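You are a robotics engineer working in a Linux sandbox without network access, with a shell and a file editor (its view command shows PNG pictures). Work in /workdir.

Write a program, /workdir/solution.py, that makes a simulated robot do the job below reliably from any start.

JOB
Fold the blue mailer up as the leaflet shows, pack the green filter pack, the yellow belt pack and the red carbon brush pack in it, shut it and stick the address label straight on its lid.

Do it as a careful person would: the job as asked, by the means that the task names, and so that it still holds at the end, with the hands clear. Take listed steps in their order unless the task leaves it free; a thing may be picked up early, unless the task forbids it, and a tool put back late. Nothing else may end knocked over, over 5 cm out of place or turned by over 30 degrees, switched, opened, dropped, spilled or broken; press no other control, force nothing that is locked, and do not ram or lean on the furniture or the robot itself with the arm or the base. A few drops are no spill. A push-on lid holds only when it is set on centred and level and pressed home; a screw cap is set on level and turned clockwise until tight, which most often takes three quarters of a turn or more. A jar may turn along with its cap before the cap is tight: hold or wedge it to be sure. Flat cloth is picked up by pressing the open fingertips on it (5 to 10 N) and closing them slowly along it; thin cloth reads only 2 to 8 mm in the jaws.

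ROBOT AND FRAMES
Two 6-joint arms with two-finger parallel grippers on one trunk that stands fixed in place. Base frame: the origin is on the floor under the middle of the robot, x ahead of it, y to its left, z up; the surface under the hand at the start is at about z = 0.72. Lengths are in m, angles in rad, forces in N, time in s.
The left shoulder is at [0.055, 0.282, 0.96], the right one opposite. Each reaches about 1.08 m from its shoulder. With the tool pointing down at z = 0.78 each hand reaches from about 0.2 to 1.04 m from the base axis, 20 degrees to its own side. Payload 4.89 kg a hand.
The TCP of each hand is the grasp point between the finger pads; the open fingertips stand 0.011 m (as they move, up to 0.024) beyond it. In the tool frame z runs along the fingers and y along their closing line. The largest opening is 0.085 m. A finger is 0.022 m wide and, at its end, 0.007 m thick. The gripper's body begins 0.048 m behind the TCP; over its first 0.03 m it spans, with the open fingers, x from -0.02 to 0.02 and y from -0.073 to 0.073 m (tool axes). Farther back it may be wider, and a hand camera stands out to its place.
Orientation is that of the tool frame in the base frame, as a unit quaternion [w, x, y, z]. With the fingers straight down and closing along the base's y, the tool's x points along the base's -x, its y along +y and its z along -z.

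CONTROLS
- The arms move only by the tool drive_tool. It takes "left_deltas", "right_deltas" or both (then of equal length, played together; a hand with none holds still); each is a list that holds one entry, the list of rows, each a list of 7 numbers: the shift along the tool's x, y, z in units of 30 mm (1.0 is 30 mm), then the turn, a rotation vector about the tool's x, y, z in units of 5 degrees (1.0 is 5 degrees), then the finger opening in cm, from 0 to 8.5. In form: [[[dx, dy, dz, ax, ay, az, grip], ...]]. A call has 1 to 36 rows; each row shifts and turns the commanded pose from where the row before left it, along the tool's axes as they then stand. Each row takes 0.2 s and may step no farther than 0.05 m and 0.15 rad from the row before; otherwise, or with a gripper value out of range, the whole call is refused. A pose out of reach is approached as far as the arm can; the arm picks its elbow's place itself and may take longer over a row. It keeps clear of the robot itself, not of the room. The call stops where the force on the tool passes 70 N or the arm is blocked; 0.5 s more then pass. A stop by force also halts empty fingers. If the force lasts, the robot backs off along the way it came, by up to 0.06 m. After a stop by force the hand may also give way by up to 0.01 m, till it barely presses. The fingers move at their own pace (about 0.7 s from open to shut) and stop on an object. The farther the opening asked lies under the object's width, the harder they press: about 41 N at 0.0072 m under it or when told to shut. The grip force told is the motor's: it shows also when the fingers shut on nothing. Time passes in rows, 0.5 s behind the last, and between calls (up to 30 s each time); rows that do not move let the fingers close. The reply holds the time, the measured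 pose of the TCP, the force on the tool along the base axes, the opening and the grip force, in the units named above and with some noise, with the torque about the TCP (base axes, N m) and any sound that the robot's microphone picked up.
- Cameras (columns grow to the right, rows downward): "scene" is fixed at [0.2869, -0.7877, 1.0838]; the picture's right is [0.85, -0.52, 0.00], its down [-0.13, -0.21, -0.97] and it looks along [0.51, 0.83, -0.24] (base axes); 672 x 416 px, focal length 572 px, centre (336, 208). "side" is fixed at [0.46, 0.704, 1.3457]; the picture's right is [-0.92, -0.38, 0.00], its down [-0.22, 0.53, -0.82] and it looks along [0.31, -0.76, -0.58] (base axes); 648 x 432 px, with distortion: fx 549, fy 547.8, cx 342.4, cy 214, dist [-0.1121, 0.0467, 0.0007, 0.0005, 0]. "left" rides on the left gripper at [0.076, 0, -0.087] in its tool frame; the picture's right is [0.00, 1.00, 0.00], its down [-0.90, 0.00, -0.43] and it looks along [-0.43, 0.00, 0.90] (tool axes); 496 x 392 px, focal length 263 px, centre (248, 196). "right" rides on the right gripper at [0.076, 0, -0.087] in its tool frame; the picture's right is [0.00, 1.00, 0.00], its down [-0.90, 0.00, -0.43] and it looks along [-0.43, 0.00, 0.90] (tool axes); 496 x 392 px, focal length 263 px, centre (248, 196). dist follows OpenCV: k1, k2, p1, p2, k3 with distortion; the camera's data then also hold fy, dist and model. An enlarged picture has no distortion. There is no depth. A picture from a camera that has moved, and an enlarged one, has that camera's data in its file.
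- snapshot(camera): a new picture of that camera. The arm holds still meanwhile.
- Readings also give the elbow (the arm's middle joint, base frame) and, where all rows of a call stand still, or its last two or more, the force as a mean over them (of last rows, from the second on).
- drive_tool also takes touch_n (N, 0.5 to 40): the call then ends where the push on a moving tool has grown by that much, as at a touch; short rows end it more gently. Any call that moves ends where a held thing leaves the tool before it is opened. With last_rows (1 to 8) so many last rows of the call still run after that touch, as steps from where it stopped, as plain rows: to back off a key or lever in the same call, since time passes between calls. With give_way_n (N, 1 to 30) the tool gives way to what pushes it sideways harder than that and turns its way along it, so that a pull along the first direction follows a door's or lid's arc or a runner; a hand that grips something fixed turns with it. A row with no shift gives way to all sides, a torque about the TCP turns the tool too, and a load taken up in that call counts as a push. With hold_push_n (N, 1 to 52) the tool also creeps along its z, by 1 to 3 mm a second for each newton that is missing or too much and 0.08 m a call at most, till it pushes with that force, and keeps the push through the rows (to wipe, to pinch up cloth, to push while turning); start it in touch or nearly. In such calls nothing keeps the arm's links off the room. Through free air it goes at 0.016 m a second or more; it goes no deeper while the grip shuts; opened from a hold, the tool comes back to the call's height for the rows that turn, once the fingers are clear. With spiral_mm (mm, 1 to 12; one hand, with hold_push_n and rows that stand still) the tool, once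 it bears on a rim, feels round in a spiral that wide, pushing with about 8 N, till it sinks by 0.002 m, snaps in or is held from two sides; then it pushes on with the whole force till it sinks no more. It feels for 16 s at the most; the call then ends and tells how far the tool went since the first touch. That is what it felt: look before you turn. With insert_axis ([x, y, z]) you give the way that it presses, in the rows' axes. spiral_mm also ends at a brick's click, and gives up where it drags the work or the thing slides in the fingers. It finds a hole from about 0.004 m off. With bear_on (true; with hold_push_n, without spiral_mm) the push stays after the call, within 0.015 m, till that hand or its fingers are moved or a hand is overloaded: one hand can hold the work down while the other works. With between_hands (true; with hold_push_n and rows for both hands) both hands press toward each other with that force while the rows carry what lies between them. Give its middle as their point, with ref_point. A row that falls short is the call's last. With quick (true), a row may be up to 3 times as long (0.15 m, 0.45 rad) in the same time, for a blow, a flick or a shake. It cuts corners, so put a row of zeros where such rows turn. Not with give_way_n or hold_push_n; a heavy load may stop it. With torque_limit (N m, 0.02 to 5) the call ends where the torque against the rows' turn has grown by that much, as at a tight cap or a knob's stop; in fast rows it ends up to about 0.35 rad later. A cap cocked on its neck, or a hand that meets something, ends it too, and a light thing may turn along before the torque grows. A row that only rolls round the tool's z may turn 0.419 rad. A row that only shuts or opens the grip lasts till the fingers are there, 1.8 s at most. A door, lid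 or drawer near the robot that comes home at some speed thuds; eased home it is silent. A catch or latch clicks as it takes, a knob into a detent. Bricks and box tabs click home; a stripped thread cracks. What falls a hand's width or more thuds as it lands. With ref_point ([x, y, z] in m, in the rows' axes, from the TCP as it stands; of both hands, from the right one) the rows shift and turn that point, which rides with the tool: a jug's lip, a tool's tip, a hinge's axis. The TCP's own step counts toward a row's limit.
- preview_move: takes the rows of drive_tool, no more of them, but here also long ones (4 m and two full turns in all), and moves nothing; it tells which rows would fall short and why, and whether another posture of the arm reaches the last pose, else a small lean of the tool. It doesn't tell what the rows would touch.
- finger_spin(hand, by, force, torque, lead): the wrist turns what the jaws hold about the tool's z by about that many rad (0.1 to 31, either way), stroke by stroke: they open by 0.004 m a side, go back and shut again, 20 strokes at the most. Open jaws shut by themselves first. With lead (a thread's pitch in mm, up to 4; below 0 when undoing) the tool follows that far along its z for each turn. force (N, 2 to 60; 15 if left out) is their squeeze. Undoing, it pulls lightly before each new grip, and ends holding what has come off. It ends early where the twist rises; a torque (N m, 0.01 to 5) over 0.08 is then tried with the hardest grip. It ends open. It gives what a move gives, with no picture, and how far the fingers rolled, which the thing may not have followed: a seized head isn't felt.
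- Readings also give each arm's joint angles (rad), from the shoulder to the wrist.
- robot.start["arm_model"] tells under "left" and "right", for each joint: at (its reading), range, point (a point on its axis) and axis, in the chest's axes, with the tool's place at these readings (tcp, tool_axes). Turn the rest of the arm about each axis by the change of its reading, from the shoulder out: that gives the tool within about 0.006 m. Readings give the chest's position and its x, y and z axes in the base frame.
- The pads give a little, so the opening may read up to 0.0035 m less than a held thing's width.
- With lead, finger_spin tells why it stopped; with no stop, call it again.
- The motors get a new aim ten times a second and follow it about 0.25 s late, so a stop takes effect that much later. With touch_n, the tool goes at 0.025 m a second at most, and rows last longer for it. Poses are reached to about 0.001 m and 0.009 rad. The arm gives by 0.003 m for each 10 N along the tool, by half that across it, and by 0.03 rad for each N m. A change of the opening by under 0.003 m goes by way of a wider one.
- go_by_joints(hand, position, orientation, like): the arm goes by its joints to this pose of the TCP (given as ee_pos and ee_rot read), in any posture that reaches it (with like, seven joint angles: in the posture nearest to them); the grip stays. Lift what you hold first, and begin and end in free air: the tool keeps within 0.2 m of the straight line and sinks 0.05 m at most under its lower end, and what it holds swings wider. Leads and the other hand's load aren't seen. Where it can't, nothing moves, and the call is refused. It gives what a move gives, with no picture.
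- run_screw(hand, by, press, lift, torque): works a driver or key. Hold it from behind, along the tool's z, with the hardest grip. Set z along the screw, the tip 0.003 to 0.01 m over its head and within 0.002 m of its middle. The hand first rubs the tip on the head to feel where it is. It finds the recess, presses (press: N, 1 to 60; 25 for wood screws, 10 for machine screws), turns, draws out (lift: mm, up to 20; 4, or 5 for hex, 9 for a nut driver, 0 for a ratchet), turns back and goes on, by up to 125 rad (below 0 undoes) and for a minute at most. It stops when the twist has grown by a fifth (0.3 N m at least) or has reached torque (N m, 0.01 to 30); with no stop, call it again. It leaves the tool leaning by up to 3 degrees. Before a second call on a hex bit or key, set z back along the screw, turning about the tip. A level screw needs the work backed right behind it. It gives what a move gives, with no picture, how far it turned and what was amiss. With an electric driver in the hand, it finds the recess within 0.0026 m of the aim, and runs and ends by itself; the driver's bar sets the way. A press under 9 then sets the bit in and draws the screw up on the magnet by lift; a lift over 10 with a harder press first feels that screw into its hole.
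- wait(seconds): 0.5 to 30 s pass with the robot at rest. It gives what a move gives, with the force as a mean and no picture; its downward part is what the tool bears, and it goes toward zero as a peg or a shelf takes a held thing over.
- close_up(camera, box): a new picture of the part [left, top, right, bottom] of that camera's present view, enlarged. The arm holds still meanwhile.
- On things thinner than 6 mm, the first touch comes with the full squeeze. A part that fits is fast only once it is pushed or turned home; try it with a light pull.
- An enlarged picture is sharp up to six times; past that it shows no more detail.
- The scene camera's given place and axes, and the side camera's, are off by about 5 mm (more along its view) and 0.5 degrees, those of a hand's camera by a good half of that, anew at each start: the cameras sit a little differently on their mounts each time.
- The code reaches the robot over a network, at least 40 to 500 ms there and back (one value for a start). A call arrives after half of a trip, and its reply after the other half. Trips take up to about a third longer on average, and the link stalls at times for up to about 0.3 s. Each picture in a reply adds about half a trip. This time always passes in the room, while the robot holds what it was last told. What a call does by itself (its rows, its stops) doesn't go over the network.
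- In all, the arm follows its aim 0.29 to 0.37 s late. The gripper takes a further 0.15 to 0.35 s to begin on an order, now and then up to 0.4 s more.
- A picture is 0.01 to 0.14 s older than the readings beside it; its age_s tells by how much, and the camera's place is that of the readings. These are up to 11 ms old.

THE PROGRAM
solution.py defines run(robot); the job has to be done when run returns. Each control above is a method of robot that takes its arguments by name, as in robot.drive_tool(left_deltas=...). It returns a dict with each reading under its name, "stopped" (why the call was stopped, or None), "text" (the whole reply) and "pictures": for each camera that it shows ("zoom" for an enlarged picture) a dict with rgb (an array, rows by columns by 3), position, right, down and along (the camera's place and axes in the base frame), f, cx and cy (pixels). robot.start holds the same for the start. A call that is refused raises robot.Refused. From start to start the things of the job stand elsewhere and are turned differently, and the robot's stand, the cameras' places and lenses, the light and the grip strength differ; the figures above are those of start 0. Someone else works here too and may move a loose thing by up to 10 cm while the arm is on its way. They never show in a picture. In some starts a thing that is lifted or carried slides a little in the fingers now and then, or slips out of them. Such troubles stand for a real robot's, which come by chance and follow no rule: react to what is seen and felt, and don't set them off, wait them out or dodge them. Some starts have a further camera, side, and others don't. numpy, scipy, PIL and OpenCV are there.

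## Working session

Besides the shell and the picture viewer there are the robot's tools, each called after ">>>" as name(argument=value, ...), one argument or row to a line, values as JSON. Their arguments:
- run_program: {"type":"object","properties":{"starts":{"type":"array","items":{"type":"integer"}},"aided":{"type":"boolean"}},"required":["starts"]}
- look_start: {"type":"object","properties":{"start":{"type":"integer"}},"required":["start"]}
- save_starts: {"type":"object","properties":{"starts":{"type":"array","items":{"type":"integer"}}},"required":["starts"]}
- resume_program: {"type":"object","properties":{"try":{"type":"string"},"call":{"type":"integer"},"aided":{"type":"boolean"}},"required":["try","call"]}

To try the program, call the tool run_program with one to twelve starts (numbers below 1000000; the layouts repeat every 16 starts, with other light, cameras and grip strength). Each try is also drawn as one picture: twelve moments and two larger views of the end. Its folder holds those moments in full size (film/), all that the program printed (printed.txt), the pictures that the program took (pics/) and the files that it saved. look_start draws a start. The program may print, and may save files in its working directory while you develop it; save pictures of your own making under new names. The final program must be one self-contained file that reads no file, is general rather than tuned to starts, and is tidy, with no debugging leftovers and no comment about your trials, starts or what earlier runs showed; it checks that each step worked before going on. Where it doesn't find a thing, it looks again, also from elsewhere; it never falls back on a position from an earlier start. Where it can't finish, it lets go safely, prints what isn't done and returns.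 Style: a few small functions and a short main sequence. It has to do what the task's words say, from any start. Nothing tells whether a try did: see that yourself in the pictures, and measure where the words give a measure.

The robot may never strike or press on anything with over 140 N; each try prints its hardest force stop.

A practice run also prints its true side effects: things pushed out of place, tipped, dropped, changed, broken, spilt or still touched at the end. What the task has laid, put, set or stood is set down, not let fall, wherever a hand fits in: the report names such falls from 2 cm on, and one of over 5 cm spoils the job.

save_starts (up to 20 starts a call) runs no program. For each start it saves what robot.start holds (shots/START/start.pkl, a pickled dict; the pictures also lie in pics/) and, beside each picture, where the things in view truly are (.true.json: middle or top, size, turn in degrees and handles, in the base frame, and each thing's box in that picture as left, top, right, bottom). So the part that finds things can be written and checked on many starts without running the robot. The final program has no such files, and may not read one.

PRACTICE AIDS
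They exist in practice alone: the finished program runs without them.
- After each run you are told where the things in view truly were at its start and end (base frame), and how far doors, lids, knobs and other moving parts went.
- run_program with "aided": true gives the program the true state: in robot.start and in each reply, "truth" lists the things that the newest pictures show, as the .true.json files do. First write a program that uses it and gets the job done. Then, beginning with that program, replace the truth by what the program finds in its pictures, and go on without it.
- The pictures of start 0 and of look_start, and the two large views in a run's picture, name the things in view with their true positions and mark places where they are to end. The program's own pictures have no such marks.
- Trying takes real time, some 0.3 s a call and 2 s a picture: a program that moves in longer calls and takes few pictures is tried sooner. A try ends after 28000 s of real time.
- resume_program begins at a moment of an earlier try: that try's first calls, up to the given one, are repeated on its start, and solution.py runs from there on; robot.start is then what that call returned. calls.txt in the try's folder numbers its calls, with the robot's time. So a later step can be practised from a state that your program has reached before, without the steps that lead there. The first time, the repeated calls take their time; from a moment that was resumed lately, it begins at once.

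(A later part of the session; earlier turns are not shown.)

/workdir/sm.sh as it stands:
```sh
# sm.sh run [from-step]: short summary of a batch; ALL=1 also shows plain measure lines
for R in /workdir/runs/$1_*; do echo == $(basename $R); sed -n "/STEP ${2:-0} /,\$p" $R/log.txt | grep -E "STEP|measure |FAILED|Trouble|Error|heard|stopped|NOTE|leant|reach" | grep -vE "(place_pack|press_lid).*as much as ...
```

>>> run_program(
  starts=[145,146,147,148,149,150,153,154],
)

```text
start 145: the program ran to its end; ended at 951 s after 387 calls; force stops 0; side effects: none; picture: runs/089_start145/film.png
truly, at the start (base frame, m): blue mailer middle [0.741, -0.013, 0.721], turned -69.0 degrees; green filter pack middle [0.719, 0.281, 0.729], turned 59.0 degrees; blue mailer inside top [0.745, -0.012, 0.723], turned -69.0 degrees; yellow belt pack middle [0.877, 0.22, 0.728], turned 165.0 degrees; red carbon brush pack middle [0.879, 0.302, 0.729], turned 55.0 degrees; address label middle [0.92, -0.245, 0.795], turned -100.0 degrees; blue mailer right front ear middle [0.705, -0.154, 0.721], turned to -0.0 degrees (shut 90.0, open 0.0); blue mailer left inner wall middle [0.671, 0.173, 0.721], turned to 0.0 degrees (shut 90.0, open 0.0); blue mailer front wall middle [0.662, -0.043, 0.721], turned to -0.0 degrees (shut 90.0, open 0.0); blue mailer right outer wall middle [0.787, -0.135, 0.721], turned to -0.0 degrees (shut 90.0, open 0.0); blue mailer right wall top middle [0.8, -0.168, 0.721], turned to 0.0 degrees (shut 90.0, open 0.0); blue mailer right inner wall middle [0.812, -0.2, 0.721], turned to 0.0 degrees (shut 90.0, open 0.0); blue mailer left wall top middle [0.683, 0.141, 0.721], turned to 0.0 degrees (shut 90.0, open 0.0); blue mailer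 left outer wall middle [0.696, 0.108, 0.721], turned to -0.0 degrees (shut 90.0, open 0.0); blue mailer left back ear middle [0.778, 0.127, 0.721], turned to 0.0 degrees (shut 90.0, open 0.0); blue mailer right back ear middle [0.861, -0.095, 0.721], turned to 0.0 degrees (shut 90.0, open 0.0)
truly, at the end (base frame, m): blue mailer middle [0.706, -0.023, 0.721], turned -85.0 degrees; green filter pack middle [0.71, -0.073, 0.732], turned 4.0 degrees; blue mailer inside top [0.71, -0.023, 0.723], turned -85.0 degrees; yellow belt pack middle [0.709, 0.033, 0.731], turned -178.0 degrees; red carbon brush pack middle [0.707, -0.016, 0.732], turned 4.0 degrees; address label middle [0.7, -0.041, 0.784], turned -84.0 degrees; blue mailer left wall top middle [0.698, 0.072, 0.785], turned to 86.8 degrees (shut 90.0, open 0.0); blue mailer right wall top middle [0.714, -0.118, 0.785], turned to 88.2 degrees (shut 90.0, open 0.0); blue mailer left front ear middle [0.668, 0.069, 0.752], turned to 89.5 degrees (shut 90.0, open 0.0); blue mailer left lid wing middle [0.7, 0.062, 0.759], turned to 92.8 degrees (shut 90.0, open 0.0); blue mailer left outer wall middle [0.698, 0.075, 0.753], turned to 89.6 degrees (shut 90.0, open 0.0); blue mailer right front ear middle [0.684, -0.121, 0.752], turned to 89.5 degrees (shut 90.0, open 0.0); blue mailer right lid wing middle [0.715, -0.109, 0.759], turned to 92.9 degrees (shut 90.0, open 0.0); blue mailer right outer wall middle [0.714, -0.121, 0.753], turned to 89.6 degrees (shut 90.0, open 0.0); blue mailer left inner wall middle [0.698, 0.068, 0.754], turned to 92.5 degrees (shut 90.0, open 0.0); blue mailer right inner wall middle [0.714, -0.114, 0.754], turned to 91.2 degrees (shut 90.0, open 0.0)
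truly, parts that move: blue mailer right front ear turns from 90 (shut) to 0 (open) degrees: -0 at the start, -44.7 to 164.6 on the way, 89.5 at the end; blue mailer left inner wall turns from 90 (shut) to 0 (open) degrees: 0 at the start, 0 to 110 on the way, 92.5 at the end; blue mailer front wall turns from 90 (shut) to 0 (open) degrees: -0 at the start, -0 to 151.3 on the way, 89.1 at the end; blue mailer right outer wall turns from 90 (shut) to 0 (open) degrees: -0 at the start, -0.1 to 90.5 on the way, 89.6 at the end; blue mailer right wall top turns from 90 (shut) to 0 (open) degrees: 0 at the start, -0.4 to 90.3 on the way, 88.2 at the end; blue mailer right inner wall turns from 90 (shut) to 0 (open) degrees: 0 at the start, 0 to 107.1 on the way, 91.2 at the end; blue mailer left wall top turns from 90 (shut) to 0 (open) degrees: 0 at the start, 0 to 87.8 on the way, 86.8 at the end; blue mailer left outer wall turns from 90 (shut) to 0 (open) degrees: -0 at the start, -0 to 90.4 on the way, 89.6 at the end

start 146: the program ran to its end; ended at 1045 s after 387 calls; force stops 0; side effects: none; picture: runs/089_start146/film.png
truly, at the start (base frame, m): blue mailer middle [0.745, 0.058, 0.721], turned -127.0 degrees; green filter pack middle [0.79, 0.37, 0.729], turned 119.0 degrees; blue mailer inside top [0.748, 0.055, 0.723], turned -127.0 degrees; yellow belt pack middle [0.92, 0.256, 0.728], turned 121.0 degrees; red carbon brush pack middle [1.009, 0.125, 0.729], turned -59.0 degrees; address label middle [0.83, -0.299, 0.795], turned -95.0 degrees; blue mailer right inner wall middle [0.625, -0.101, 0.721], turned to 0.0 degrees (shut 90.0, open 0.0); blue mailer right wall top middle [0.646, -0.074, 0.721], turned to 0.0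 degrees (shut 90.0, open 0.0); blue mailer right outer wall middle [0.667, -0.046, 0.721], turned to -0.0 degrees (shut 90.0, open 0.0); blue mailer right front ear middle [0.607, 0.013, 0.721], turned to -0.0 degrees (shut 90.0, open 0.0); blue mailer left front ear middle [0.75, 0.202, 0.721], turned to -0.0 degrees (shut 90.0, open 0.0); blue mailer right back ear middle [0.74, -0.087, 0.721], turned to 0.0 degrees (shut 90.0, open 0.0); blue mailer front wall middle [0.677, 0.109, 0.721], turned to 0.0 degrees (shut 90.0, open 0.0); blue mailer right lid wing middle [0.813, -0.132, 0.721], turned to 0.0 degrees (shut 90.0, open 0.0); blue mailer left outer wall middle [0.823, 0.161, 0.721], turned to -0.0 degrees (shut 90.0, open 0.0); blue mailer left wall top middle [0.844, 0.189, 0.721], turned to 0.0 degrees (shut 90.0, open 0.0)
truly, at the end (base frame, m): blue mailer middle [0.706, 0.068, 0.721], turned -100.0 degrees; green filter pack middle [0.701, 0.02, 0.732], turned 167.0 degrees; blue mailer inside top [0.71, 0.068, 0.723], turned -100.0 degrees; yellow belt pack middle [0.718, 0.125, 0.731], turned 170.0 degrees; red carbon brush pack middle [0.71, 0.074, 0.732], turned -10.0 degrees; address label middle [0.702, 0.053, 0.784], turned -100.0 degrees; blue mailer left wall top middle [0.723, 0.162, 0.785], turned to 87.2 degrees (shut 90.0, open 0.0); blue mailer right wall top middle [0.689, -0.025, 0.785], turned to 87.4 degrees (shut 90.0, open 0.0); blue mailer left lid wing middle [0.722, 0.153, 0.759], turned to 91.3 degrees (shut 90.0, open 0.0); blue mailer left front ear middle [0.693, 0.167, 0.752], turned to 89.5 degrees (shut 90.0, open 0.0); blue mailer left outer wall middle [0.723, 0.165, 0.753], turned to 89.6 degrees (shut 90.0,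 open 0.0); blue mailer right lid wing middle [0.692, -0.017, 0.759], turned to 91.3 degrees (shut 90.0, open 0.0); blue mailer right outer wall middle [0.689, -0.029, 0.753], turned to 89.6 degrees (shut 90.0, open 0.0); blue mailer left inner wall middle [0.722, 0.158, 0.754], turned to 92.2 degrees (shut 90.0, open 0.0); blue mailer right inner wall middle [0.69, -0.022, 0.754], turned to 92.0 degrees (shut 90.0, open 0.0); blue mailer left back ear middle [0.751, 0.157, 0.751], turned to 89.5 degrees (shut 90.0, open 0.0)
truly, parts that move: blue mailer right inner wall turns from 90 (shut) to 0 (open) degrees: 0 at the start, 0 to 110 on the way, 92 at the end; blue mailer right wall top turns from 90 (shut) to 0 (open) degrees: 0 at the start, -0.4 to 88.5 on the way, 87.4 at the end; blue mailer right outer wall turns from 90 (shut) to 0 (open) degrees: -0 at the start, -0 to 90.5 on the way, 89.6 at the end; blue mailer right front ear turns from 90 (shut) to 0 (open) degrees: -0 at the start, -41.7 to 167.7 on the way, 89.5 at the end; blue mailer left front ear turns from 90 (shut) to 0 (open) degrees: -0 at the start, -41.7 to 167.2 on the way, 89.5 at the end; blue mailer right back ear turns from 90 (shut) to 0 (open) degrees: 0 at the start, -33.7 to 158.5 on the way, 89.5 at the end; blue mailer front wall turns from 90 (shut) to 0 (open) degrees: 0 at the start, 0 to 150.5 on the way, 89.1 at the end; blue mailer right lid wing turns from 90 (shut) to 0 (open) degrees: 0 at the start, 0 to 160.8 on the way, 91.3 at the end

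start 147: the program ran to its end; ended at 905 s after 362 calls; force stops 0; side effects: none; picture: runs/089_start147/film.png
truly, at the start (base frame, m): blue mailer middle [0.711, 0.025, 0.721], turned -114.0 degrees; green filter pack middle [0.737, 0.313, 0.729], turned 150.0 degrees; blue mailer inside top [0.715, 0.023, 0.723], turned -114.0 degrees; yellow belt pack middle [1.025, 0.352, 0.728], turned 100.0 degrees; red carbon brush pack middle [0.957, 0.2, 0.729], turned -137.0 degrees; address label middle [0.909, -0.281, 0.795], turned -94.0 degrees; blue mailer right inner wall middle [0.631, -0.157, 0.721], turned to 0.0 degrees (shut 90.0, open 0.0); blue mailer right wall top middle [0.645, -0.126, 0.721], turned to 0.0 degrees (shut 90.0, open 0.0); blue mailer right front ear middle [0.587, -0.05, 0.721], turned to -0.0 degrees (shut 90.0, open 0.0); blue mailer right outer wall middle [0.659, -0.094, 0.721], turned to -0.0 degrees (shut 90.0, open 0.0); blue mailer left front ear middle [0.682, 0.167, 0.721], turned to -0.0 degrees (shut 90.0, open 0.0); blue mailer left inner wall middle [0.791, 0.207, 0.721], turned to 0.0 degrees (shut 90.0, open 0.0); blue mailer left wall top middle [0.777, 0.176, 0.721], turned to 0.0 degrees (shut 90.0, open 0.0); blue mailer right back ear middle [0.74, -0.117, 0.721], turned to 0.0 degrees (shut 90.0, open 0.0); blue mailer left outer wall middle [0.763, 0.144, 0.721], turned to -0.0 degrees (shut 90.0, open 0.0); blue mailer front wall middle [0.634, 0.059, 0.721], turned to 0.0 degrees (shut 90.0, open 0.0)
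truly, at the end (base frame, m): blue mailer middle [0.654, 0.031, 0.721], turned -94.0 degrees; green filter pack middle [0.65, -0.018, 0.732], turned 175.0 degrees; blue mailer inside top [0.658, 0.031, 0.723], turned -94.0 degrees; yellow belt pack middle [0.655, 0.039, 0.731], turned 176.0 degrees; red carbon brush pack middle [0.66, 0.089, 0.732], turned 176.0 degrees; address label middle [0.652, 0.011, 0.784], turned -94.0 degrees; blue mailer left wall top middle [0.661, 0.126, 0.784], turned to 92.6 degrees (shut 90.0, open 0.0); blue mailer right wall top middle [0.646, -0.064, 0.785], turned to 87.5 degrees (shut 90.0, open 0.0); blue mailer left lid wing middle [0.661, 0.118, 0.759], turned to 90.6 degrees (shut 90.0, open 0.0); blue mailer left front ear middle [0.63, 0.128, 0.752], turned to 89.5 degrees (shut 90.0, open 0.0); blue mailer left outer wall middle [0.661, 0.129, 0.753], turned to 89.6 degrees (shut 90.0, open 0.0); blue mailer right front ear middle [0.616, -0.061, 0.752], turned to 89.5 degrees (shut 90.0, open 0.0); blue mailer right lid wing middle [0.648, -0.055, 0.759], turned to 91.6 degrees (shut 90.0, open 0.0); blue mailer right outer wall middle [0.646, -0.067, 0.753], turned to 89.6 degrees (shut 90.0, open 0.0); blue mailer left inner wall middle [0.66, 0.122, 0.753], turned to 86.8 degrees (shut 90.0, open 0.0); blue mailer right inner wall middle [0.647, -0.06, 0.754], turned to 91.8 degrees (shut 90.0, open 0.0)
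truly, parts that move: blue mailer right inner wall turns from 90 (shut) to 0 (open) degrees: 0 at the start, 0 to 107.4 on the way, 91.8 at the end; blue mailer right wall top turns from 90 (shut) to 0 (open) degrees: 0 at the start, -0.3 to 88.9 on the way, 87.5 at the end; blue mailer right front ear turns from 90 (shut) to 0 (open) degrees: -0 at the start, -44.7 to 166.3 on the way, 89.5 at the end; blue mailer right outer wall turns from 90 (shut) to 0 (open) degrees: -0 at the start, -0 to 90.5 on the way, 89.6 at the end; blue mailer left front ear turns from 90 (shut) to 0 (open) degrees: -0 at the start, -44.7 to 165.4 on the way, 89.5 at the end; blue mailer left inner wall turns from 90 (shut) to 0 (open) degrees: 0 at the start, 0 to 109.7 on the way, 86.8 at the end; blue mailer left wall top turns from 90 (shut) to 0 (open) degrees: 0 at the start, 0 to 96.2 on the way, 92.6 at the end; blue mailer right back ear turns from 90 (shut) to 0 (open) degrees: 0 at the start, -32.1 to 155.7 on the way, 89.5 at the end

start 148: the program ran to its end; ended at 1003 s after 440 calls; force stops 0; side effects: none; picture: runs/089_start148/film.png
truly, at the start (base frame, m): blue mailer middle [0.684, -0.075, 0.721], turned -84.0 degrees; green filter pack middle [0.689, 0.254, 0.729], turned 144.0 degrees; blue mailer inside top [0.688, -0.075, 0.723], turned -84.0 degrees; yellow belt pack middle [0.839, 0.262, 0.728], turned -49.0 degrees; red carbon brush pack middle [0.92, 0.137, 0.729], turned 74.0 degrees; address label middle [0.921, -0.377, 0.795], turned -94.0 degrees; blue mailer right front ear middle [0.612, -0.201, 0.721], turned to -0.0 degrees (shut 90.0, open 0.0); blue mailer left inner wall middle [0.664, 0.123, 0.721], turned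 to 0.0 degrees (shut 90.0, open 0.0); blue mailer right wall top middle [0.7, -0.239, 0.721], turned to 0.0 degrees (shut 90.0, open 0.0); blue mailer right outer wall middle [0.697, -0.204, 0.721], turned to -0.0 degrees (shut 90.0, open 0.0); blue mailer right inner wall middle [0.704, -0.273, 0.721], turned to 0.0 degrees (shut 90.0, open 0.0); blue mailer left wall top middle [0.667, 0.089, 0.721], turned to 0.0 degrees (shut 90.0, open 0.0); blue mailer front wall middle [0.599, -0.084, 0.721], turned to 0.0 degrees (shut 90.0, open 0.0); blue mailer left outer wall middle [0.671, 0.054, 0.721], turned to -0.0 degrees (shut 90.0, open 0.0); blue mailer left front ear middle [0.588, 0.034, 0.721], turned to -0.0 degrees (shut 90.0, open 0.0); blue mailer right back ear middle [0.779, -0.184, 0.721], turned to 0.0 degrees (shut 90.0, open 0.0)
truly, at the end (base frame, m): blue mailer middle [0.645, -0.122, 0.721], turned -81.0 degrees; green filter pack middle [0.661, -0.168, 0.732], turned -172.0 degrees; blue mailer inside top [0.649, -0.121, 0.723], turned -81.0 degrees; yellow belt pack middle [0.644, -0.066, 0.731], turned 10.0 degrees; red carbon brush pack middle [0.665, -0.112, 0.732], turned 9.0 degrees; address label middle [0.648, -0.143, 0.784], turned -81.0 degrees; blue mailer right wall top middle [0.661, -0.216, 0.785], turned to 89.7 degrees (shut 90.0, open 0.0); blue mailer left wall top middle [0.63, -0.028, 0.785], turned to 87.2 degrees (shut 90.0, open 0.0); blue mailer left lid wing middle [0.632, -0.036, 0.759], turned to 90.6 degrees (shut 90.0, open 0.0); blue mailer right outer wall middle [0.661, -0.219, 0.753], turned to 89.6 degrees (shut 90.0, open 0.0); blue mailer right lid wing middle [0.66, -0.205, 0.759], turned to 97.1 degrees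 (shut 90.0, open 0.0); blue mailer left front ear middle [0.6, -0.033, 0.752], turned to 89.5 degrees (shut 90.0, open 0.0); blue mailer left outer wall middle [0.629, -0.025, 0.753], turned to 89.6 degrees (shut 90.0, open 0.0); blue mailer right inner wall middle [0.66, -0.212, 0.754], turned to 89.6 degrees (shut 90.0, open 0.0); blue mailer left inner wall middle [0.63, -0.032, 0.754], turned to 92.1 degrees (shut 90.0, open 0.0); blue mailer right back ear middle [0.69, -0.211, 0.751], turned to 89.5 degrees (shut 90.0, open 0.0)
truly, parts that move: blue mailer right front ear turns from 90 (shut) to 0 (open) degrees: -0 at the start, -49.1 to 168 on the way, 89.5 at the end; blue mailer left inner wall turns from 90 (shut) to 0 (open) degrees: 0 at the start, 0 to 110.3 on the way, 92.1 at the end; blue mailer right wall top turns from 90 (shut) to 0 (open) degrees: 0 at the start, -0.4 to 91.6 on the way, 89.7 at the end; blue mailer right outer wall turns from 90 (shut) to 0 (open) degrees: -0 at the start, -0 to 90.5 on the way, 89.6 at the end; blue mailer right inner wall turns from 90 (shut) to 0 (open) degrees: 0 at the start, 0 to 109.8 on the way, 89.6 at the end; blue mailer left wall top turns from 90 (shut) to 0 (open) degrees: 0 at the start, 0 to 89.7 on the way, 87.2 at the end; blue mailer front wall turns from 90 (shut) to 0 (open) degrees: 0 at the start, 0 to 152.4 on the way, 89.1 at the end; blue mailer left outer wall turns from 90 (shut) to 0 (open) degrees: -0 at the start, -0.1 to 90.4 on the way, 89.6 at the end

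start 149: the program ran to its end; ended at 843 s after 360 calls; force stops 0; side effects: none; picture: runs/089_start149/film.png
truly, at the start (base frame, m): blue mailer middle [0.717, -0.102, 0.721], turned -90.0 degrees; green filter pack middle [0.909, 0.164, 0.729], turned 133.0 degrees; blue mailer inside top [0.721, -0.102, 0.723], turned -90.0 degrees; yellow belt pack middle [0.662, 0.253, 0.728], turned 48.0 degrees; red carbon brush pack middle [0.968, 0.061, 0.729], turned -178.0 degrees; address label middle [0.852, -0.356, 0.795], turned -53.0 degrees; blue mailer left inner wall middle [0.716, 0.097, 0.721], turned to 0.0 degrees (shut 90.0, open 0.0); blue mailer left wall top middle [0.716, 0.063, 0.721], turned to 0.0 degrees (shut 90.0, open 0.0); blue mailer left outer wall middle [0.716, 0.028, 0.721], turned to -0.0 degrees (shut 90.0, open 0.0); blue mailer right inner wall middle [0.718, -0.301, 0.721], turned to 0.0 degrees (shut 90.0, open 0.0); blue mailer left front ear middle [0.633, 0.016, 0.721], turned to -0.0 degrees (shut 90.0, open 0.0); blue mailer right wall top middle [0.718, -0.267, 0.721], turned to 0.0 degrees (shut 90.0, open 0.0); blue mailer left back ear middle [0.8, 0.017, 0.721], turned to 0.0 degrees (shut 90.0, open 0.0); blue mailer right outer wall middle [0.718, -0.232, 0.721], turned to -0.0 degrees (shut 90.0, open 0.0); blue mailer right front ear middle [0.634, -0.221, 0.721], turned to -0.0 degrees (shut 90.0, open 0.0); label feeder middle [0.891, -0.328, 0.757], turned -53.0 degrees
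truly, at the end (base frame, m): blue mailer middle [0.662, -0.028, 0.721], turned -85.0 degrees; green filter pack middle [0.656, 0.024, 0.732], turned -173.0 degrees; blue mailer inside top [0.666, -0.027, 0.723], turned -85.0 degrees; yellow belt pack middle [0.67, -0.083, 0.731], turned 8.0 degrees; red carbon brush pack middle [0.662, -0.031, 0.732], turned -175.0 degrees; address label middle [0.662, -0.043, 0.784], turned -84.0 degrees; blue mailer left wall top middle [0.654, 0.067, 0.784], turned to 92.4 degrees (shut 90.0, open 0.0); blue mailer right wall top middle [0.671, -0.122, 0.785], turned to 87.6 degrees (shut 90.0, open 0.0); blue mailer left lid wing middle [0.656, 0.059, 0.759], turned to 91.8 degrees (shut 90.0, open 0.0); blue mailer left front ear middle [0.624, 0.064, 0.752], turned to 89.5 degrees (shut 90.0, open 0.0); blue mailer left outer wall middle [0.653, 0.071, 0.753], turned to 89.6 degrees (shut 90.0, open 0.0); blue mailer right front ear middle [0.641, -0.125, 0.752], turned to 89.5 degrees (shut 90.0, open 0.0); blue mailer right lid wing middle [0.671, -0.113, 0.759], turned to 92.6 degrees (shut 90.0, open 0.0); blue mailer right outer wall middle [0.671, -0.126, 0.753], turned to 89.6 degrees (shut 90.0, open 0.0); blue mailer left inner wall middle [0.654, 0.063, 0.753], turned to 86.9 degrees (shut 90.0, open 0.0); blue mailer right inner wall middle [0.671, -0.119, 0.754], turned to 91.8 degrees (shut 90.0, open 0.0)
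truly, parts that move: blue mailer left inner wall turns from 90 (shut) to 0 (open) degrees: 0 at the start, 0 to 107.7 on the way, 86.9 at the end; blue mailer left wall top turns from 90 (shut) to 0 (open) degrees: 0 at the start, 0 to 94.1 on the way, 92.4 at the end; blue mailer left outer wall turns from 90 (shut) to 0 (open) degrees: -0 at the start, -0.1 to 90.4 on the way, 89.6 at the end; blue mailer right inner wall turns from 90 (shut) to 0 (open) degrees: 0 at the start, 0 to 108.9 on the way, 91.8 at the end; blue mailer left front ear turns from 90 (shut) to 0 (open) degrees: -0 at the start, -48.8 to 167.4 on the way, 89.5 at the end; blue mailer right wall top turns from 90 (shut) to 0 (open) degrees: 0 at the start, -0.3 to 89 on the way, 87.6 at the end; blue mailer left back ear turns from 90 (shut) to 0 (open) degrees: 0 at the start, -32.8 to 157.7 on the way, 89.5 at the end; blue mailer right outer wall turns from 90 (shut) to 0 (open) degrees: -0 at the start, -0 to 90.4 on the way, 89.6 at the end

start 150: the program ran to its end; ended at 942 s after 382 calls; force stops 0; side effects: none; picture: runs/089_start150/film.png
truly, at the start (base frame, m): blue mailer middle [0.751, 0.047, 0.721], turned -128.0 degrees; green filter pack middle [0.637, 0.298, 0.729], turned 144.0 degrees; blue mailer inside top [0.754, 0.045, 0.723], turned -128.0 degrees; yellow belt pack middle [0.864, 0.362, 0.728], turned -3.0 degrees; red carbon brush pack middle [0.935, 0.282, 0.729], turned 52.0 degrees; address label middle [0.854, -0.286, 0.795], turned -69.0 degrees; blue mailer right inner wall middle [0.628, -0.11, 0.721], turned to 0.0 degrees (shut 90.0, open 0.0); blue mailer right wall top middle [0.649, -0.083, 0.721], turned to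 0.0 degrees (shut 90.0, open 0.0); blue mailer right outer wall middle [0.671, -0.055, 0.721], turned to -0.0 degrees (shut 90.0, open 0.0); blue mailer right front ear middle [0.612, 0.005, 0.721], turned to -0.0 degrees (shut 90.0, open 0.0); blue mailer left front ear middle [0.758, 0.192, 0.721], turned to -0.0 degrees (shut 90.0, open 0.0); blue mailer front wall middle [0.684, 0.099, 0.721], turned to 0.0 degrees (shut 90.0, open 0.0); blue mailer right back ear middle [0.744, -0.098, 0.721], turned to 0.0 degrees (shut 90.0, open 0.0); blue mailer left outer wall middle [0.831, 0.15, 0.721], turned to -0.0 degrees (shut 90.0, open 0.0); blue mailer left wall top middle [0.853, 0.177, 0.721], turned to 0.0 degrees (shut 90.0, open 0.0); blue mailer left inner wall middle [0.874, 0.204, 0.721], turned to 0.0 degrees (shut 90.0, open 0.0)
truly, at the end (base frame, m): blue mailer middle [0.656, -0.01, 0.721], turned -92.0 degrees; green filter pack middle [0.657, -0.06, 0.732], turned 176.0 degrees; blue mailer inside top [0.66, -0.01, 0.723], turned -92.0 degrees; yellow belt pack middle [0.664, 0.046, 0.731], turned -4.0 degrees; red carbon brush pack middle [0.658, -0.003, 0.732], turned -2.0 degrees; address label middle [0.654, -0.027, 0.784], turned -92.0 degrees; blue mailer right wall top middle [0.652, -0.105, 0.785], turned to 89.4 degrees (shut 90.0, open 0.0); blue mailer left wall top middle [0.659, 0.085, 0.784], turned to 92.4 degrees (shut 90.0, open 0.0); blue mailer right front ear middle [0.622, -0.104, 0.752], turned to 89.5 degrees (shut 90.0, open 0.0); blue mailer right lid wing middle [0.654, -0.096, 0.759], turned to 92.3 degrees (shut 90.0, open 0.0); blue mailer right outer wall middle [0.652, -0.108, 0.753], turned to 89.6 degrees (shut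 90.0, open 0.0); blue mailer right inner wall middle [0.653, -0.101, 0.754], turned to 90.0 degrees (shut 90.0, open 0.0); blue mailer left front ear middle [0.629, 0.086, 0.752], turned to 89.5 degrees (shut 90.0, open 0.0); blue mailer left lid wing middle [0.66, 0.076, 0.759], turned to 92.7 degrees (shut 90.0, open 0.0); blue mailer left outer wall middle [0.659, 0.089, 0.753], turned to 89.6 degrees (shut 90.0, open 0.0); blue mailer left inner wall middle [0.659, 0.082, 0.753], turned to 87.0 degrees (shut 90.0, open 0.0)
truly, parts that move: blue mailer right inner wall turns from 90 (shut) to 0 (open) degrees: 0 at the start, 0 to 108.4 on the way, 90 at the end; blue mailer right wall top turns from 90 (shut) to 0 (open) degrees: 0 at the start, -0.4 to 90.8 on the way, 89.4 at the end; blue mailer right outer wall turns from 90 (shut) to 0 (open) degrees: -0 at the start, -0.1 to 90.5 on the way, 89.6 at the end; blue mailer right front ear turns from 90 (shut) to 0 (open) degrees: -0 at the start, -43.1 to 164.2 on the way, 89.5 at the end; blue mailer left front ear turns from 90 (shut) to 0 (open) degrees: -0 at the start, -43.1 to 166.1 on the way, 89.5 at the end; blue mailer front wall turns from 90 (shut) to 0 (open) degrees: 0 at the start, 0 to 150.9 on the way, 89.1 at the end; blue mailer right back ear turns from 90 (shut) to 0 (open) degrees: 0 at the start, -33.9 to 156.1 on the way, 89.5 at the end; blue mailer left outer wall turns from 90 (shut) to 0 (open) degrees: -0 at the start, -0 to 90.4 on the way, 89.6 at the end

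start 153: the program ran to its end; ended at 1008 s after 424 calls; force stops 0; side effects: none; picture: runs/089_start153/film.png
truly, at the start (base frame, m): blue mailer middle [0.727, -0.053, 0.721], turned -99.0 degrees; green filter pack middle [0.745, 0.25, 0.729], turned 58.0 degrees; blue mailer inside top [0.731, -0.053, 0.723], turned -99.0 degrees; yellow belt pack middle [0.892, 0.246, 0.728], turned -66.0 degrees; red carbon brush pack middle [1.005, 0.091, 0.729], turned -131.0 degrees; address label middle [0.909, -0.394, 0.795], turned -77.0 degrees; blue mailer left front ear middle [0.664, 0.078, 0.721], turned to -0.0 degrees (shut 90.0, open 0.0); blue mailer right inner wall middle [0.696, -0.249, 0.721], turned to 0.0 degrees (shut 90.0, open 0.0); blue mailer right wall top middle [0.701, -0.216, 0.721], turned to 0.0 degrees (shut 90.0, open 0.0); blue mailer right outer wall middle [0.707, -0.181, 0.721], turned to -0.0 degrees (shut 90.0, open 0.0); blue mailer left inner wall middle [0.759, 0.144, 0.721], turned to 0.0 degrees (shut 90.0, open 0.0); blue mailer left wall top middle [0.754, 0.11, 0.721], turned to 0.0 degrees (shut 90.0, open 0.0); blue mailer left outer wall middle [0.748, 0.076, 0.721], turned to -0.0 degrees (shut 90.0, open 0.0); blue mailer right back ear middle [0.791, -0.183, 0.721], turned to 0.0 degrees (shut 90.0, open 0.0); blue mailer right front ear middle [0.626, -0.156, 0.721], turned to -0.0 degrees (shut 90.0, open 0.0); blue mailer front wall middle [0.644, -0.039, 0.721], turned to -0.0 degrees (shut 90.0, open 0.0)
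truly, at the end (base frame, m): blue mailer middle [0.698, -0.063, 0.721], turned -84.0 degrees; green filter pack middle [0.708, -0.114, 0.732], turned 5.0 degrees; blue mailer inside top [0.702, -0.063, 0.723], turned -84.0 degrees; yellow belt pack middle [0.697, -0.01, 0.731], turned 7.0 degrees; red carbon brush pack middle [0.703, -0.06, 0.732], turned -174.0 degrees; address label middle [0.701, -0.082, 0.784], turned -85.0 degrees; blue mailer left wall top middle [0.689, 0.032, 0.784], turned to 91.4 degrees (shut 90.0, open 0.0); blue mailer right wall top middle [0.708, -0.158, 0.785], turned to 86.5 degrees (shut 90.0, open 0.0); blue mailer left front ear middle [0.659, 0.028, 0.752], turned to 89.5 degrees (shut 90.0, open 0.0); blue mailer left lid wing middle [0.691, 0.022, 0.759], turned to 93.0 degrees (shut 90.0, open 0.0); blue mailer left outer wall middle [0.689, 0.035, 0.753], turned to 89.6 degrees (shut 90.0, open 0.0); blue mailer right front ear middle [0.678, -0.161, 0.752], turned to 89.5 degrees (shut 90.0, open 0.0); blue mailer right lid wing middle [0.708, -0.149, 0.759], turned to 92.6 degrees (shut 90.0, open 0.0); blue mailer right outer wall middle [0.708, -0.161, 0.753], turned to 89.6 degrees (shut 90.0, open 0.0); blue mailer left inner wall middle [0.689, 0.028, 0.753], turned to 88.0 degrees (shut 90.0, open 0.0); blue mailer right inner wall middle [0.707, -0.154, 0.754], turned to 92.9 degrees (shut 90.0, open 0.0)
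truly, parts that move: blue mailer left front ear turns from 90 (shut) to 0 (open) degrees: -0 at the start, -44 to 162.8 on the way, 89.5 at the end; blue mailer right inner wall turns from 90 (shut) to 0 (open) degrees: 0 at the start, 0 to 109.8 on the way, 92.9 at the end; blue mailer right wall top turns from 90 (shut) to 0 (open) degrees: 0 at the start, -0.3 to 92.7 on the way, 86.5 at the end; blue mailer right outer wall turns from 90 (shut) to 0 (open) degrees: -0 at the start, -0 to 90.5 on the way, 89.6 at the end; blue mailer left inner wall turns from 90 (shut) to 0 (open) degrees: 0 at the start, 0 to 109.7 on the way, 88 at the end; blue mailer left wall top turns from 90 (shut) to 0 (open) degrees: 0 at the start, 0 to 99 on the way, 91.4 at the end; blue mailer left outer wall turns from 90 (shut) to 0 (open) degrees: -0 at the start, -0 to 90.4 on the way, 89.6 at the end; blue mailer right back ear turns from 90 (shut) to 0 (open) degrees: 0 at the start, -33.9 to 155.4 on the way, 89.5 at the end

start 154: the program ran to its end; ended at 867 s after 356 calls; force stops 0; side effects: none; picture: runs/089_start154/film.png
truly, at the start (base frame, m): blue mailer middle [0.719, 0.02, 0.721], turned -109.0 degrees; green filter pack middle [0.855, 0.32, 0.729], turned 134.0 degrees; blue mailer inside top [0.723, 0.019, 0.723], turned -109.0 degrees; yellow belt pack middle [0.98, 0.279, 0.728], turned 146.0 degrees; red carbon brush pack middle [0.911, 0.192, 0.729], turned 151.0 degrees; address label middle [1.002, -0.314, 0.795], turned -104.0 degrees; blue mailer right inner wall middle [0.654, -0.168, 0.721], turned to 0.0 degrees (shut 90.0, open 0.0); blue mailer right wall top middle [0.665, -0.135, 0.721], turned to 0.0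 degrees (shut 90.0, open 0.0); blue mailer right front ear middle [0.601, -0.064, 0.721], turned to -0.0 degrees (shut 90.0, open 0.0); blue mailer left front ear middle [0.68, 0.16, 0.721], turned to -0.0 degrees (shut 90.0, open 0.0); blue mailer right outer wall middle [0.676, -0.102, 0.721], turned to -0.0 degrees (shut 90.0, open 0.0); blue mailer left inner wall middle [0.785, 0.208, 0.721], turned to 0.0 degrees (shut 90.0, open 0.0); blue mailer left wall top middle [0.774, 0.176, 0.721], turned to 0.0 degrees (shut 90.0, open 0.0); blue mailer right back ear middle [0.759, -0.119, 0.721], turned to 0.0 degrees (shut 90.0, open 0.0); blue mailer left outer wall middle [0.762, 0.143, 0.721], turned to -0.0 degrees (shut 90.0, open 0.0); blue mailer front wall middle [0.639, 0.048, 0.721], turned to -0.0 degrees (shut 90.0, open 0.0)
truly, at the end (base frame, m): blue mailer middle [0.705, -0.016, 0.721], turned -91.0 degrees; green filter pack middle [0.706, -0.07, 0.732], turned 178.0 degrees; blue mailer inside top [0.709, -0.016, 0.723], turned -91.0 degrees; yellow belt pack middle [0.708, -0.009, 0.731], turned 179.0 degrees; red carbon brush pack middle [0.708, 0.043, 0.732], turned 179.0 degrees; address label middle [0.707, -0.035, 0.784], turned -91.0 degrees; blue mailer right wall top middle [0.702, -0.111, 0.784], turned to 90.8 degrees (shut 90.0, open 0.0); blue mailer left wall top middle [0.707, 0.08, 0.784], turned to 92.1 degrees (shut 90.0, open 0.0); blue mailer right lid wing middle [0.704, -0.103, 0.759], turned to 89.0 degrees (shut 90.0, open 0.0); blue mailer left front ear middle [0.676, 0.08, 0.752], turned to 89.5 degrees (shut 90.0, open 0.0); blue mailer right front ear middle [0.672, -0.11, 0.752], turned to 89.5 degrees (shut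 90.0, open 0.0); blue mailer left lid wing middle [0.708, 0.071, 0.759], turned to 91.8 degrees (shut 90.0, open 0.0); blue mailer right outer wall middle [0.702, -0.114, 0.753], turned to 89.6 degrees (shut 90.0, open 0.0); blue mailer left outer wall middle [0.707, 0.083, 0.753], turned to 89.6 degrees (shut 90.0, open 0.0); blue mailer right inner wall middle [0.702, -0.107, 0.753], turned to 88.6 degrees (shut 90.0, open 0.0); blue mailer left inner wall middle [0.707, 0.076, 0.753], turned to 87.2 degrees (shut 90.0, open 0.0)
truly, parts that move: blue mailer right inner wall turns from 90 (shut) to 0 (open) degrees: 0 at the start, 0 to 108.1 on the way, 88.6 at the end; blue mailer right wall top turns from 90 (shut) to 0 (open) degrees: 0 at the start, -0.3 to 92.4 on the way, 90.8 at the end; blue mailer right front ear turns from 90 (shut) to 0 (open) degrees: -0 at the start, -44 to 160.3 on the way, 89.5 at the end; blue mailer left front ear turns from 90 (shut) to 0 (open) degrees: -0 at the start, -44 to 167.7 on the way, 89.5 at the end; blue mailer right outer wall turns from 90 (shut) to 0 (open) degrees: -0 at the start, -0.1 to 90.4 on the way, 89.6 at the end; blue mailer left inner wall turns from 90 (shut) to 0 (open) degrees: 0 at the start, 0 to 108.3 on the way, 87.2 at the end; blue mailer left wall top turns from 90 (shut) to 0 (open) degrees: 0 at the start, 0 to 94.4 on the way, 92.1 at the end; blue mailer right back ear turns from 90 (shut) to 0 (open) degrees: 0 at the start, -34.4 to 161.4 on the way, 89.5 at the end
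```

```bash
cd /workdir; cp main.py good_089.py; ./sm.sh 089 2 | grep -v "rake:" | cut -c1-200; sed -n '/STEP 10 /,/STEP 11 /p' runs/089_start148/log.txt | grep -E "packs|measure |NOTE|place_pack|heard" | cut -c1-170 | head -50
```

```text
== 089_start145
S10 #236 t=567 fill_tray>shove:1122 L[ 4. -16.4 16.4] F[ 0.3 -0. 1.2] g0.0 stopped in row 5 (left hand): the force on the tool changed by as much as was asked; the commanded pose now li
S10 #252 t=599 fill_tray>shove:1122 L[ 1.7 -15.3 16.5] F[-1.3 0.4 1.3] g0.2 stopped in row 5 (left hand): the force on the tool changed by as much as was asked; the commanded pose now li
S10  0.87 moved [ 1.1 19.5] -0.1 F=90 B=91
STEP 18 press the label down (call 376)
== 089_start146
STEP 18 press the label down (call 376)
== 089_start147
STEP 18 press the label down (call 351)
== 089_start148
S10 #235 t=519 fill_tray>shove:1122 L[ 3.1 -11.1 16.2] F[ 0.7 -0.2 0.8] g0.2 stopped in row 5 (left hand): the force on the tool changed by as much as was asked; the commanded pose now li
S10  0.89 moved [ 2.6 16.6] -0.0 F=90 B=91
S12  0.88 moved [10.5 -5.5] 7.4 F=90 B=90 RWg=82
S12  NOTE Trouble: the right wing crease stands at 82 degrees
S12  0.91 moved [0.1 0.2] -0.0 F=90 B=90 RWg=83
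S14  NOTE matches [0.59, 0.86, 0.85, 0.79, 0.88, 0.84]
S14  0.88 moved [-43.8 -79.9] -4.0 F=91 B=90 T=67 L=30
S14  NOTE Trouble: the lid crease stands at 30 degrees
S14  0.91 moved [ 0.1 -0.2] -0.1 F=91 B=91 T=69 L=29
STEP 18 press the label down (call 429)
== 089_start149
STEP 18 press the label down (call 349)
== 089_start150
STEP 18 press the label down (call 371)
== 089_start153
S10 #241 t=567 fill_tray>shove:1122 L[ 4.4 -16. 16.4] F[0. 0.7 1.3] g0.0 stopped in row 5 (left hand): the force on the tool changed by as much as was asked; the commanded pose now li
S10 #257 t=598 fill_tray>shove:1122 L[ 3.4 -15.2 16.3] F[ 0.1 -0.1 1.8] g0.3 stopped in row 5 (left hand): the force on the tool changed by as much as was asked; the commanded pose now li
S10 #273 t=629 fill_tray>shove:1122 L[ 2.5 -15.6 16.2] F[0.2 0.3 2.4] g0.0 stopped in row 5 (left hand): the force on the tool changed by as much as was asked; the commanded pose now li
S10  0.88 moved [-0.5 24.3] -0.0 F=90 B=91
STEP 18 press the label down (call 413)
== 089_start154
STEP 18 press the label down (call 345)
STEP 10 put the packs in (call 191)
#192 t=441 packs_inside>travel:1031 L[  6.1  -1.3 167.8] F[ 0.1 -0.9  0.2] g85.0
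   packs 
#202 t=458 place_pack>travel:1031 L[ -4.9 -21.8  98.5] F[ 0.6 -0.7 -0.6] g50.1
#203 t=460 fill_tray>place_pack:1096 L[  2.  -17.8  28.3] F[0.7 0.1 0.1] g50.1
#204 t=462 fill_tray>place_pack:1097 L[  3.3 -18.4  12.2] F[-0.2  0.6  0.1] g50.1 stopped in row 7 (left hand): the force on the tool changed by as much as was asked; the
#205 t=464 fill_tray>place_pack:1100 L[ -8.1 -17.3  99.7] F[ 0.6  0.1 -0.2] g54.8
#206 t=468 packs_inside>travel:1031 L[ -0.7  -2.1 164.7] F[ 0.7 -0.6  0.2] g84.8
   packs g[  5.6 -18.5  -0.1]
   measure 0.90 moved [ 0.1 -0.6] -0.0 z 720.0 F=90 B=91
#218 t=488 packs_inside>travel:1031 L[  4.5   0.2 165.4] F[ 0.8 -0.7 -0.1] g85.0
   packs g[  5.6 -46.5   3.2]
#228 t=505 place_pack>travel:1031 L[-1.9 20.6 95.9] F[-1.1 -0.3 -0.3] g41.2
#229 t=507 fill_tray>place_pack:1096 L[ 1.  26.6 29.2] F[ 0.7 -0.6  0.1] g41.2
#230 t=509 fill_tray>place_pack:1097 L[ 1.6 26.6 11.4] F[-0.4  0.3  1.3] g41.2 stopped in row 7 (left hand): the force on the tool changed by as much as was asked; the co
#231 t=511 fill_tray>place_pack:1100 L[-10.1  26.4  99.2] F[-0.3 -0.9 -0.3] g47.1
#232 t=515 packs_inside>travel:1031 L[  1.9  -1.7 166.7] F[ 0.6 -0.1 -0.4] g85.0
   packs g[  6.  -46.7   3. ] y[ 4.  26.7  0.3]
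   measure 0.89 moved [ 2.6 16.6] -0.0 z 720.0 F=90 B=91
#248 t=543 packs_inside>travel:1031 L[  2.4  -1.2 172. ] F[-0.3  1.   0.2] g85.0
   packs g[  5.7 -45.9   3.1] y[ 3.4 28.9  0. ]
   measure 0.89 moved [0.2 1. ] -0.0 z 720.0 F=90 B=91
#260 t=563 packs_inside>travel:1031 L[  3.6  -0.9 164.2] F[0.5 0.3 0.3] g85.0
   packs g[  5.8 -47.    3.2] y[ 1.9 56.9  1.2]
#276 t=596 place_pack>travel:1031 L[  0.6   7.8 101.1] F[ 0.4  0.2 -1.3] g36.2
#277 t=597 fill_tray>place_pack:1096 L[ 2.9  7.3 26. ] F[ 0.4  0.3 -1. ] g36.2
#278 t=599 fill_tray>place_pack:1097 L[ 1.2  7.  16.7] F[-1.   0.1  0.5] g36.2 stopped in row 4 (left hand): the force on the tool changed by as much as was asked; the co
#279 t=601 fill_tray>place_pack:1100 L[-10.1  10.3 104.5] F[-0.6  0.6  0.4] g40.7
#280 t=605 packs_inside>travel:1031 L[  2.4  -1.1 165.9] F[0.1 0.2 0.8] g85.0
   packs g[  6.3 -51.3   2.9] r[ 4.5  7.  -0.6] y[ 3.1 61.  -0.2]
   measure 0.90 moved [ 0.3 -0.6] -0.0 z 720.0 F=90 B=91
#293 t=627 packs_inside>travel:1031 L[  2.3   1.6 167. ] F[ 0.1 -0.2 -0.8] g85.0
   packs g[  5.8 -51.4   3. ] r[ 3.7  6.9 -0.7] y[ 1.3 56.2  1.4]
   measure 0.88 moved [-0.1  0.3] 0.0 z 720.1 F=90 B=91
```

```bash
cd /workdir && sed -n '/STEP 11 /,/STEP 15 /p' runs/089_start148/log.txt | grep -vE "look_round|measure>|>measure|real" | cut -c1-200 | head -60
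```

```text
STEP 11 fold the left wing (call 301)
#302 t=643 fold_wing>grip_wall:751 R[-53.  -51.1  33.5] F[0.2 0.2 0.1] g3.2
#303 t=651 attempt>fold_wing:1205 L[ 36.   54.7 118.2] F[-1.   1.3 -1.6] g0.0
#304 t=652 attempt>fold_wing:1205 L[ 36.1  54.7 118.3] F[-1.4  1.2 -0.7] g0.0
#305 t=655 attempt>fold_wing:1206 L[-11.6 162.  157. ] F[-0.4 -0.1 -0.5] g0.0
#306 t=657 fold_wing>release_wall:757 R[-56.6 -67.  103.6] F[-0.5  0.   0.5] g34.7
   measure 0.91 moved [ 0.1 -0.7] -0.1 z 720.1 F=91 B=90 LWg=88
STEP 12 fold the right wing (call 313)
#314 t=674 fold_wing>brace:1185 L[ -3.5 105.5  61.6] F[-4.4  2.  21. ] g61.9
#315 t=682 attempt>fold_wing:1205 L[ -2.7 106.3  58.4] F[0.5 1.5 6.5] g64.1 R[ 37.2 -55.4 117.6] F[-0.6 -0.4  0.6] g0.0 stopped in row 35 (left hand): the held thing left the tool; the commanded pose 
#316 t=683 attempt>fold_wing:1205 L[ -2.8 106.3  58.4] F[0.4 1.8 6.5] g64.1 R[ 36.7 -55.7 116.9] F[-0.6 -0.5 -0.7] g0.0
#317 t=686 attempt>fold_wing:1206 L[ -2.6 105.9  58.3] F[1.3 1.3 5.8] g64.1 R[ -13.7 -163.9  157. ] F[0.1 0.1 0.3] g0.0
#318 t=690 fold_wing>release_brace:1189 L[-39.5 186.9 257.7] F[-0.3 -0.6 -0.6] g85.0
   measure 0.88 moved [10.5 -5.5] 7.4 z 720.1 F=90 B=90 RWg=82
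   NOTE Trouble: the right wing crease stands at 82 degrees
#326 t=703 attempt>let_go:1404 L[-24.6 201.2 368.5] F[-0.2 -0.2  1. ] g85.0
#327 t=706 attempt>let_go:1404 R[ -72.6 -176.3  370.9] F[0.  0.1 0.8] g85.0
   measure 0.91 moved [0.1 0.2] -0.0 z 720.1 F=90 B=90 RWg=83
#335 t=723 fold_wing>brace:1185 L[ -2.3 104.3  61.6] F[-3.6  5.6 19.4] g64.3
#336 t=732 attempt>fold_wing:1205 L[ -2.2 104.1  61.5] F[-2.6  5.4 17.9] g63.7 R[ 39.6 -56.1 117.5] F[-1.4 -0.3  0.6] g0.0
#337 t=733 attempt>fold_wing:1205 L[ -2.1 104.1  61.5] F[-3.   4.8 19.2] g63.7 R[ 39.6 -56.1 117.5] F[-1.1 -0.8  0.1] g0.0
#338 t=735 attempt>fold_wing:1206 L[ -2.2 104.   61.5] F[-4.1  4.7 20.2] g63.7 R[  -9.9 -162.8  156. ] F[-0.3  0.2 -0.5] g0.0
#339 t=739 fold_wing>release_brace:1189 L[-39.8 185.4 252.9] F[ 0.6 -0.1  0.7] g85.0
   measure 0.89 moved [ 1.8 -1.5] -0.1 z 720.2 F=90 B=90 RWg=92
STEP 13 fold the tuck (call 346)
#347 t=756 fold_tuck>brace:1185 L[ -2.7 104.3  62. ] F[-2.   2.7 14.9] g63.9
#348 t=763 attempt>fold_tuck:1231 L[ -2.  104.5  61.1] F[ 0.1  1.8 14.1] g63.2 R[ 56.6 -49.8 198. ] F[-0.9  0.1  1.2] g3.2
#349 t=769 attempt>fold_tuck:1234 R[101.4 -47.9 153. ] F[-1.9  0.7  1.8] g3.2 stopped in row 26 (left hand): the held thing left the tool; the commanded pose is now the measured one
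#350 t=772 attempt>fold_tuck:1234 R[120.6 -51.3 127.5] F[ 1.1 -0.3 10.8] g3.6
#351 t=779 attempt>fold_tuck:1236 R[ -26.7 -109.3  245.5] F[ 0.2 -0.1  0. ] g29.9
#352 t=782 fold_tuck>release_brace:1189 L[-41.6 187.6 263.1] F[ 1.3 -0.3 -0.1] g85.0
   measure 0.93 moved [-3.1 -1.8] 3.8 z 720.2 F=91 B=82 T=68 L=3
STEP 14 tuck the lid in (call 359)
#360 t=800 tuck_lid_in>brace:1185 L[ -3.3 103.6  62.9] F[-4.  -1.7 25.8] g63.5
#361 t=808 attempt>tuck_lid_in:1265 L[ -2.9 103.4  62.7] F[-4.5  1.  24.5] g63.5 R[-10.4  16.8 140.2] F[7.4 0.9 9.3] g73.3
#362 t=812 attempt>tuck_lid_in:1266 L[ -2.9 103.7  62.6] F[-3.6  1.6 24. ] g63.5 R[-24.5  16.4  94.4] F[5.  0.3 8.5] g57.5
#363 t=816 attempt>tuck_lid_in:1267 L[ -3.1 103.5  62.6] F[-3.   1.2 23.2] g63.5 R[-41.3  16.5  90.6] F[-8.9 -3.4 19.7] g78.3
#364 t=818 attempt>tuck_lid_in:1268 R[-39.  -15.2 127.3] F[-0.2 -2.8  5.2] g53.8 stopped in row 8 (left hand): the held thing left the tool; the commanded pose is now the measured one
#365 t=820 attempt>tuck_lid_in:1268 R[-43.  -62.5 170.4] F[ 0.1 -0.  -2.2] g53.8
#366 t=823 tuck_lid_in>release_brace:1189 L[-38.8 185.6 253.4] F[-0.1  0.1 -0.8] g85.0
   NOTE matches [0.59, 0.86, 0.85, 0.79, 0.88, 0.84]
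   measure 0.88 moved [-43.8 -79.9] -4.0 z 720.2 F=91 B=90 T=67 L=30
   NOTE Trouble: the lid crease stands at 30 degrees
#381 t=852 attempt>let_go:1404 L[-39.4 189.6 369.2] F[ 0.1 -0.2  0.2] g85.0
#382 t=855 attempt>let_go:1404 R[ -41.5 -188.1  368.5] F[ 0.  -0.5  0.1] g85.0
   measure 0.91 moved [ 0.1 -0.2] -0.1 z 720.2 F=91 B=91 T=69 L=29
#390 t=871 tuck_lid_in>brace:1185 L[ -2.  103.2  61.8] F[-0.6  0.8 18.8] g63.3
#391 t=877 attempt>tuck_lid_in:1265 L[ -1.9 103.1  61.7] F[-1.1  0.4 17.9] g63.3 R[-16.9  15.9 132.6] F[0.  0.8 0.5] g59.4
#392 t=882 attempt>tuck_lid_in:1266 L[ -2.  103.1  61.7] F[-0.7  0.2 19.3] g63.3 R[-27.3  15.9  88. ] F[-2.3  1.1  2.6] g39.7
#393 t=886 attempt>tuck_lid_in:1267 L[ -1.9 103.1  61.6] F[-0.2  1.2 18.6] g63.3 R[-40.4  15.8  73.1] F[ 1.1 -0.2  2.4] g48.3
#394 t=889 attempt>tuck_lid_in:1268 L[ -1.9 103.1  61.6] F[-0.3  1.1 18.3] g63.3 R[-40.6 -61.2 172.1] F[ 0.1 -0.7 -0.1] g47.7
#395 t=892 tuck_lid_in>release_brace:1189 L[-39.  183.6 253.8] F[ 0.3 -0.  -0.8] g85.0
   measure 0.80 moved [0.3 0.3] -0.0 z 720.2 F=89 B=92 T=92 L=78
STEP 15 press the lid shut (call 402)
```

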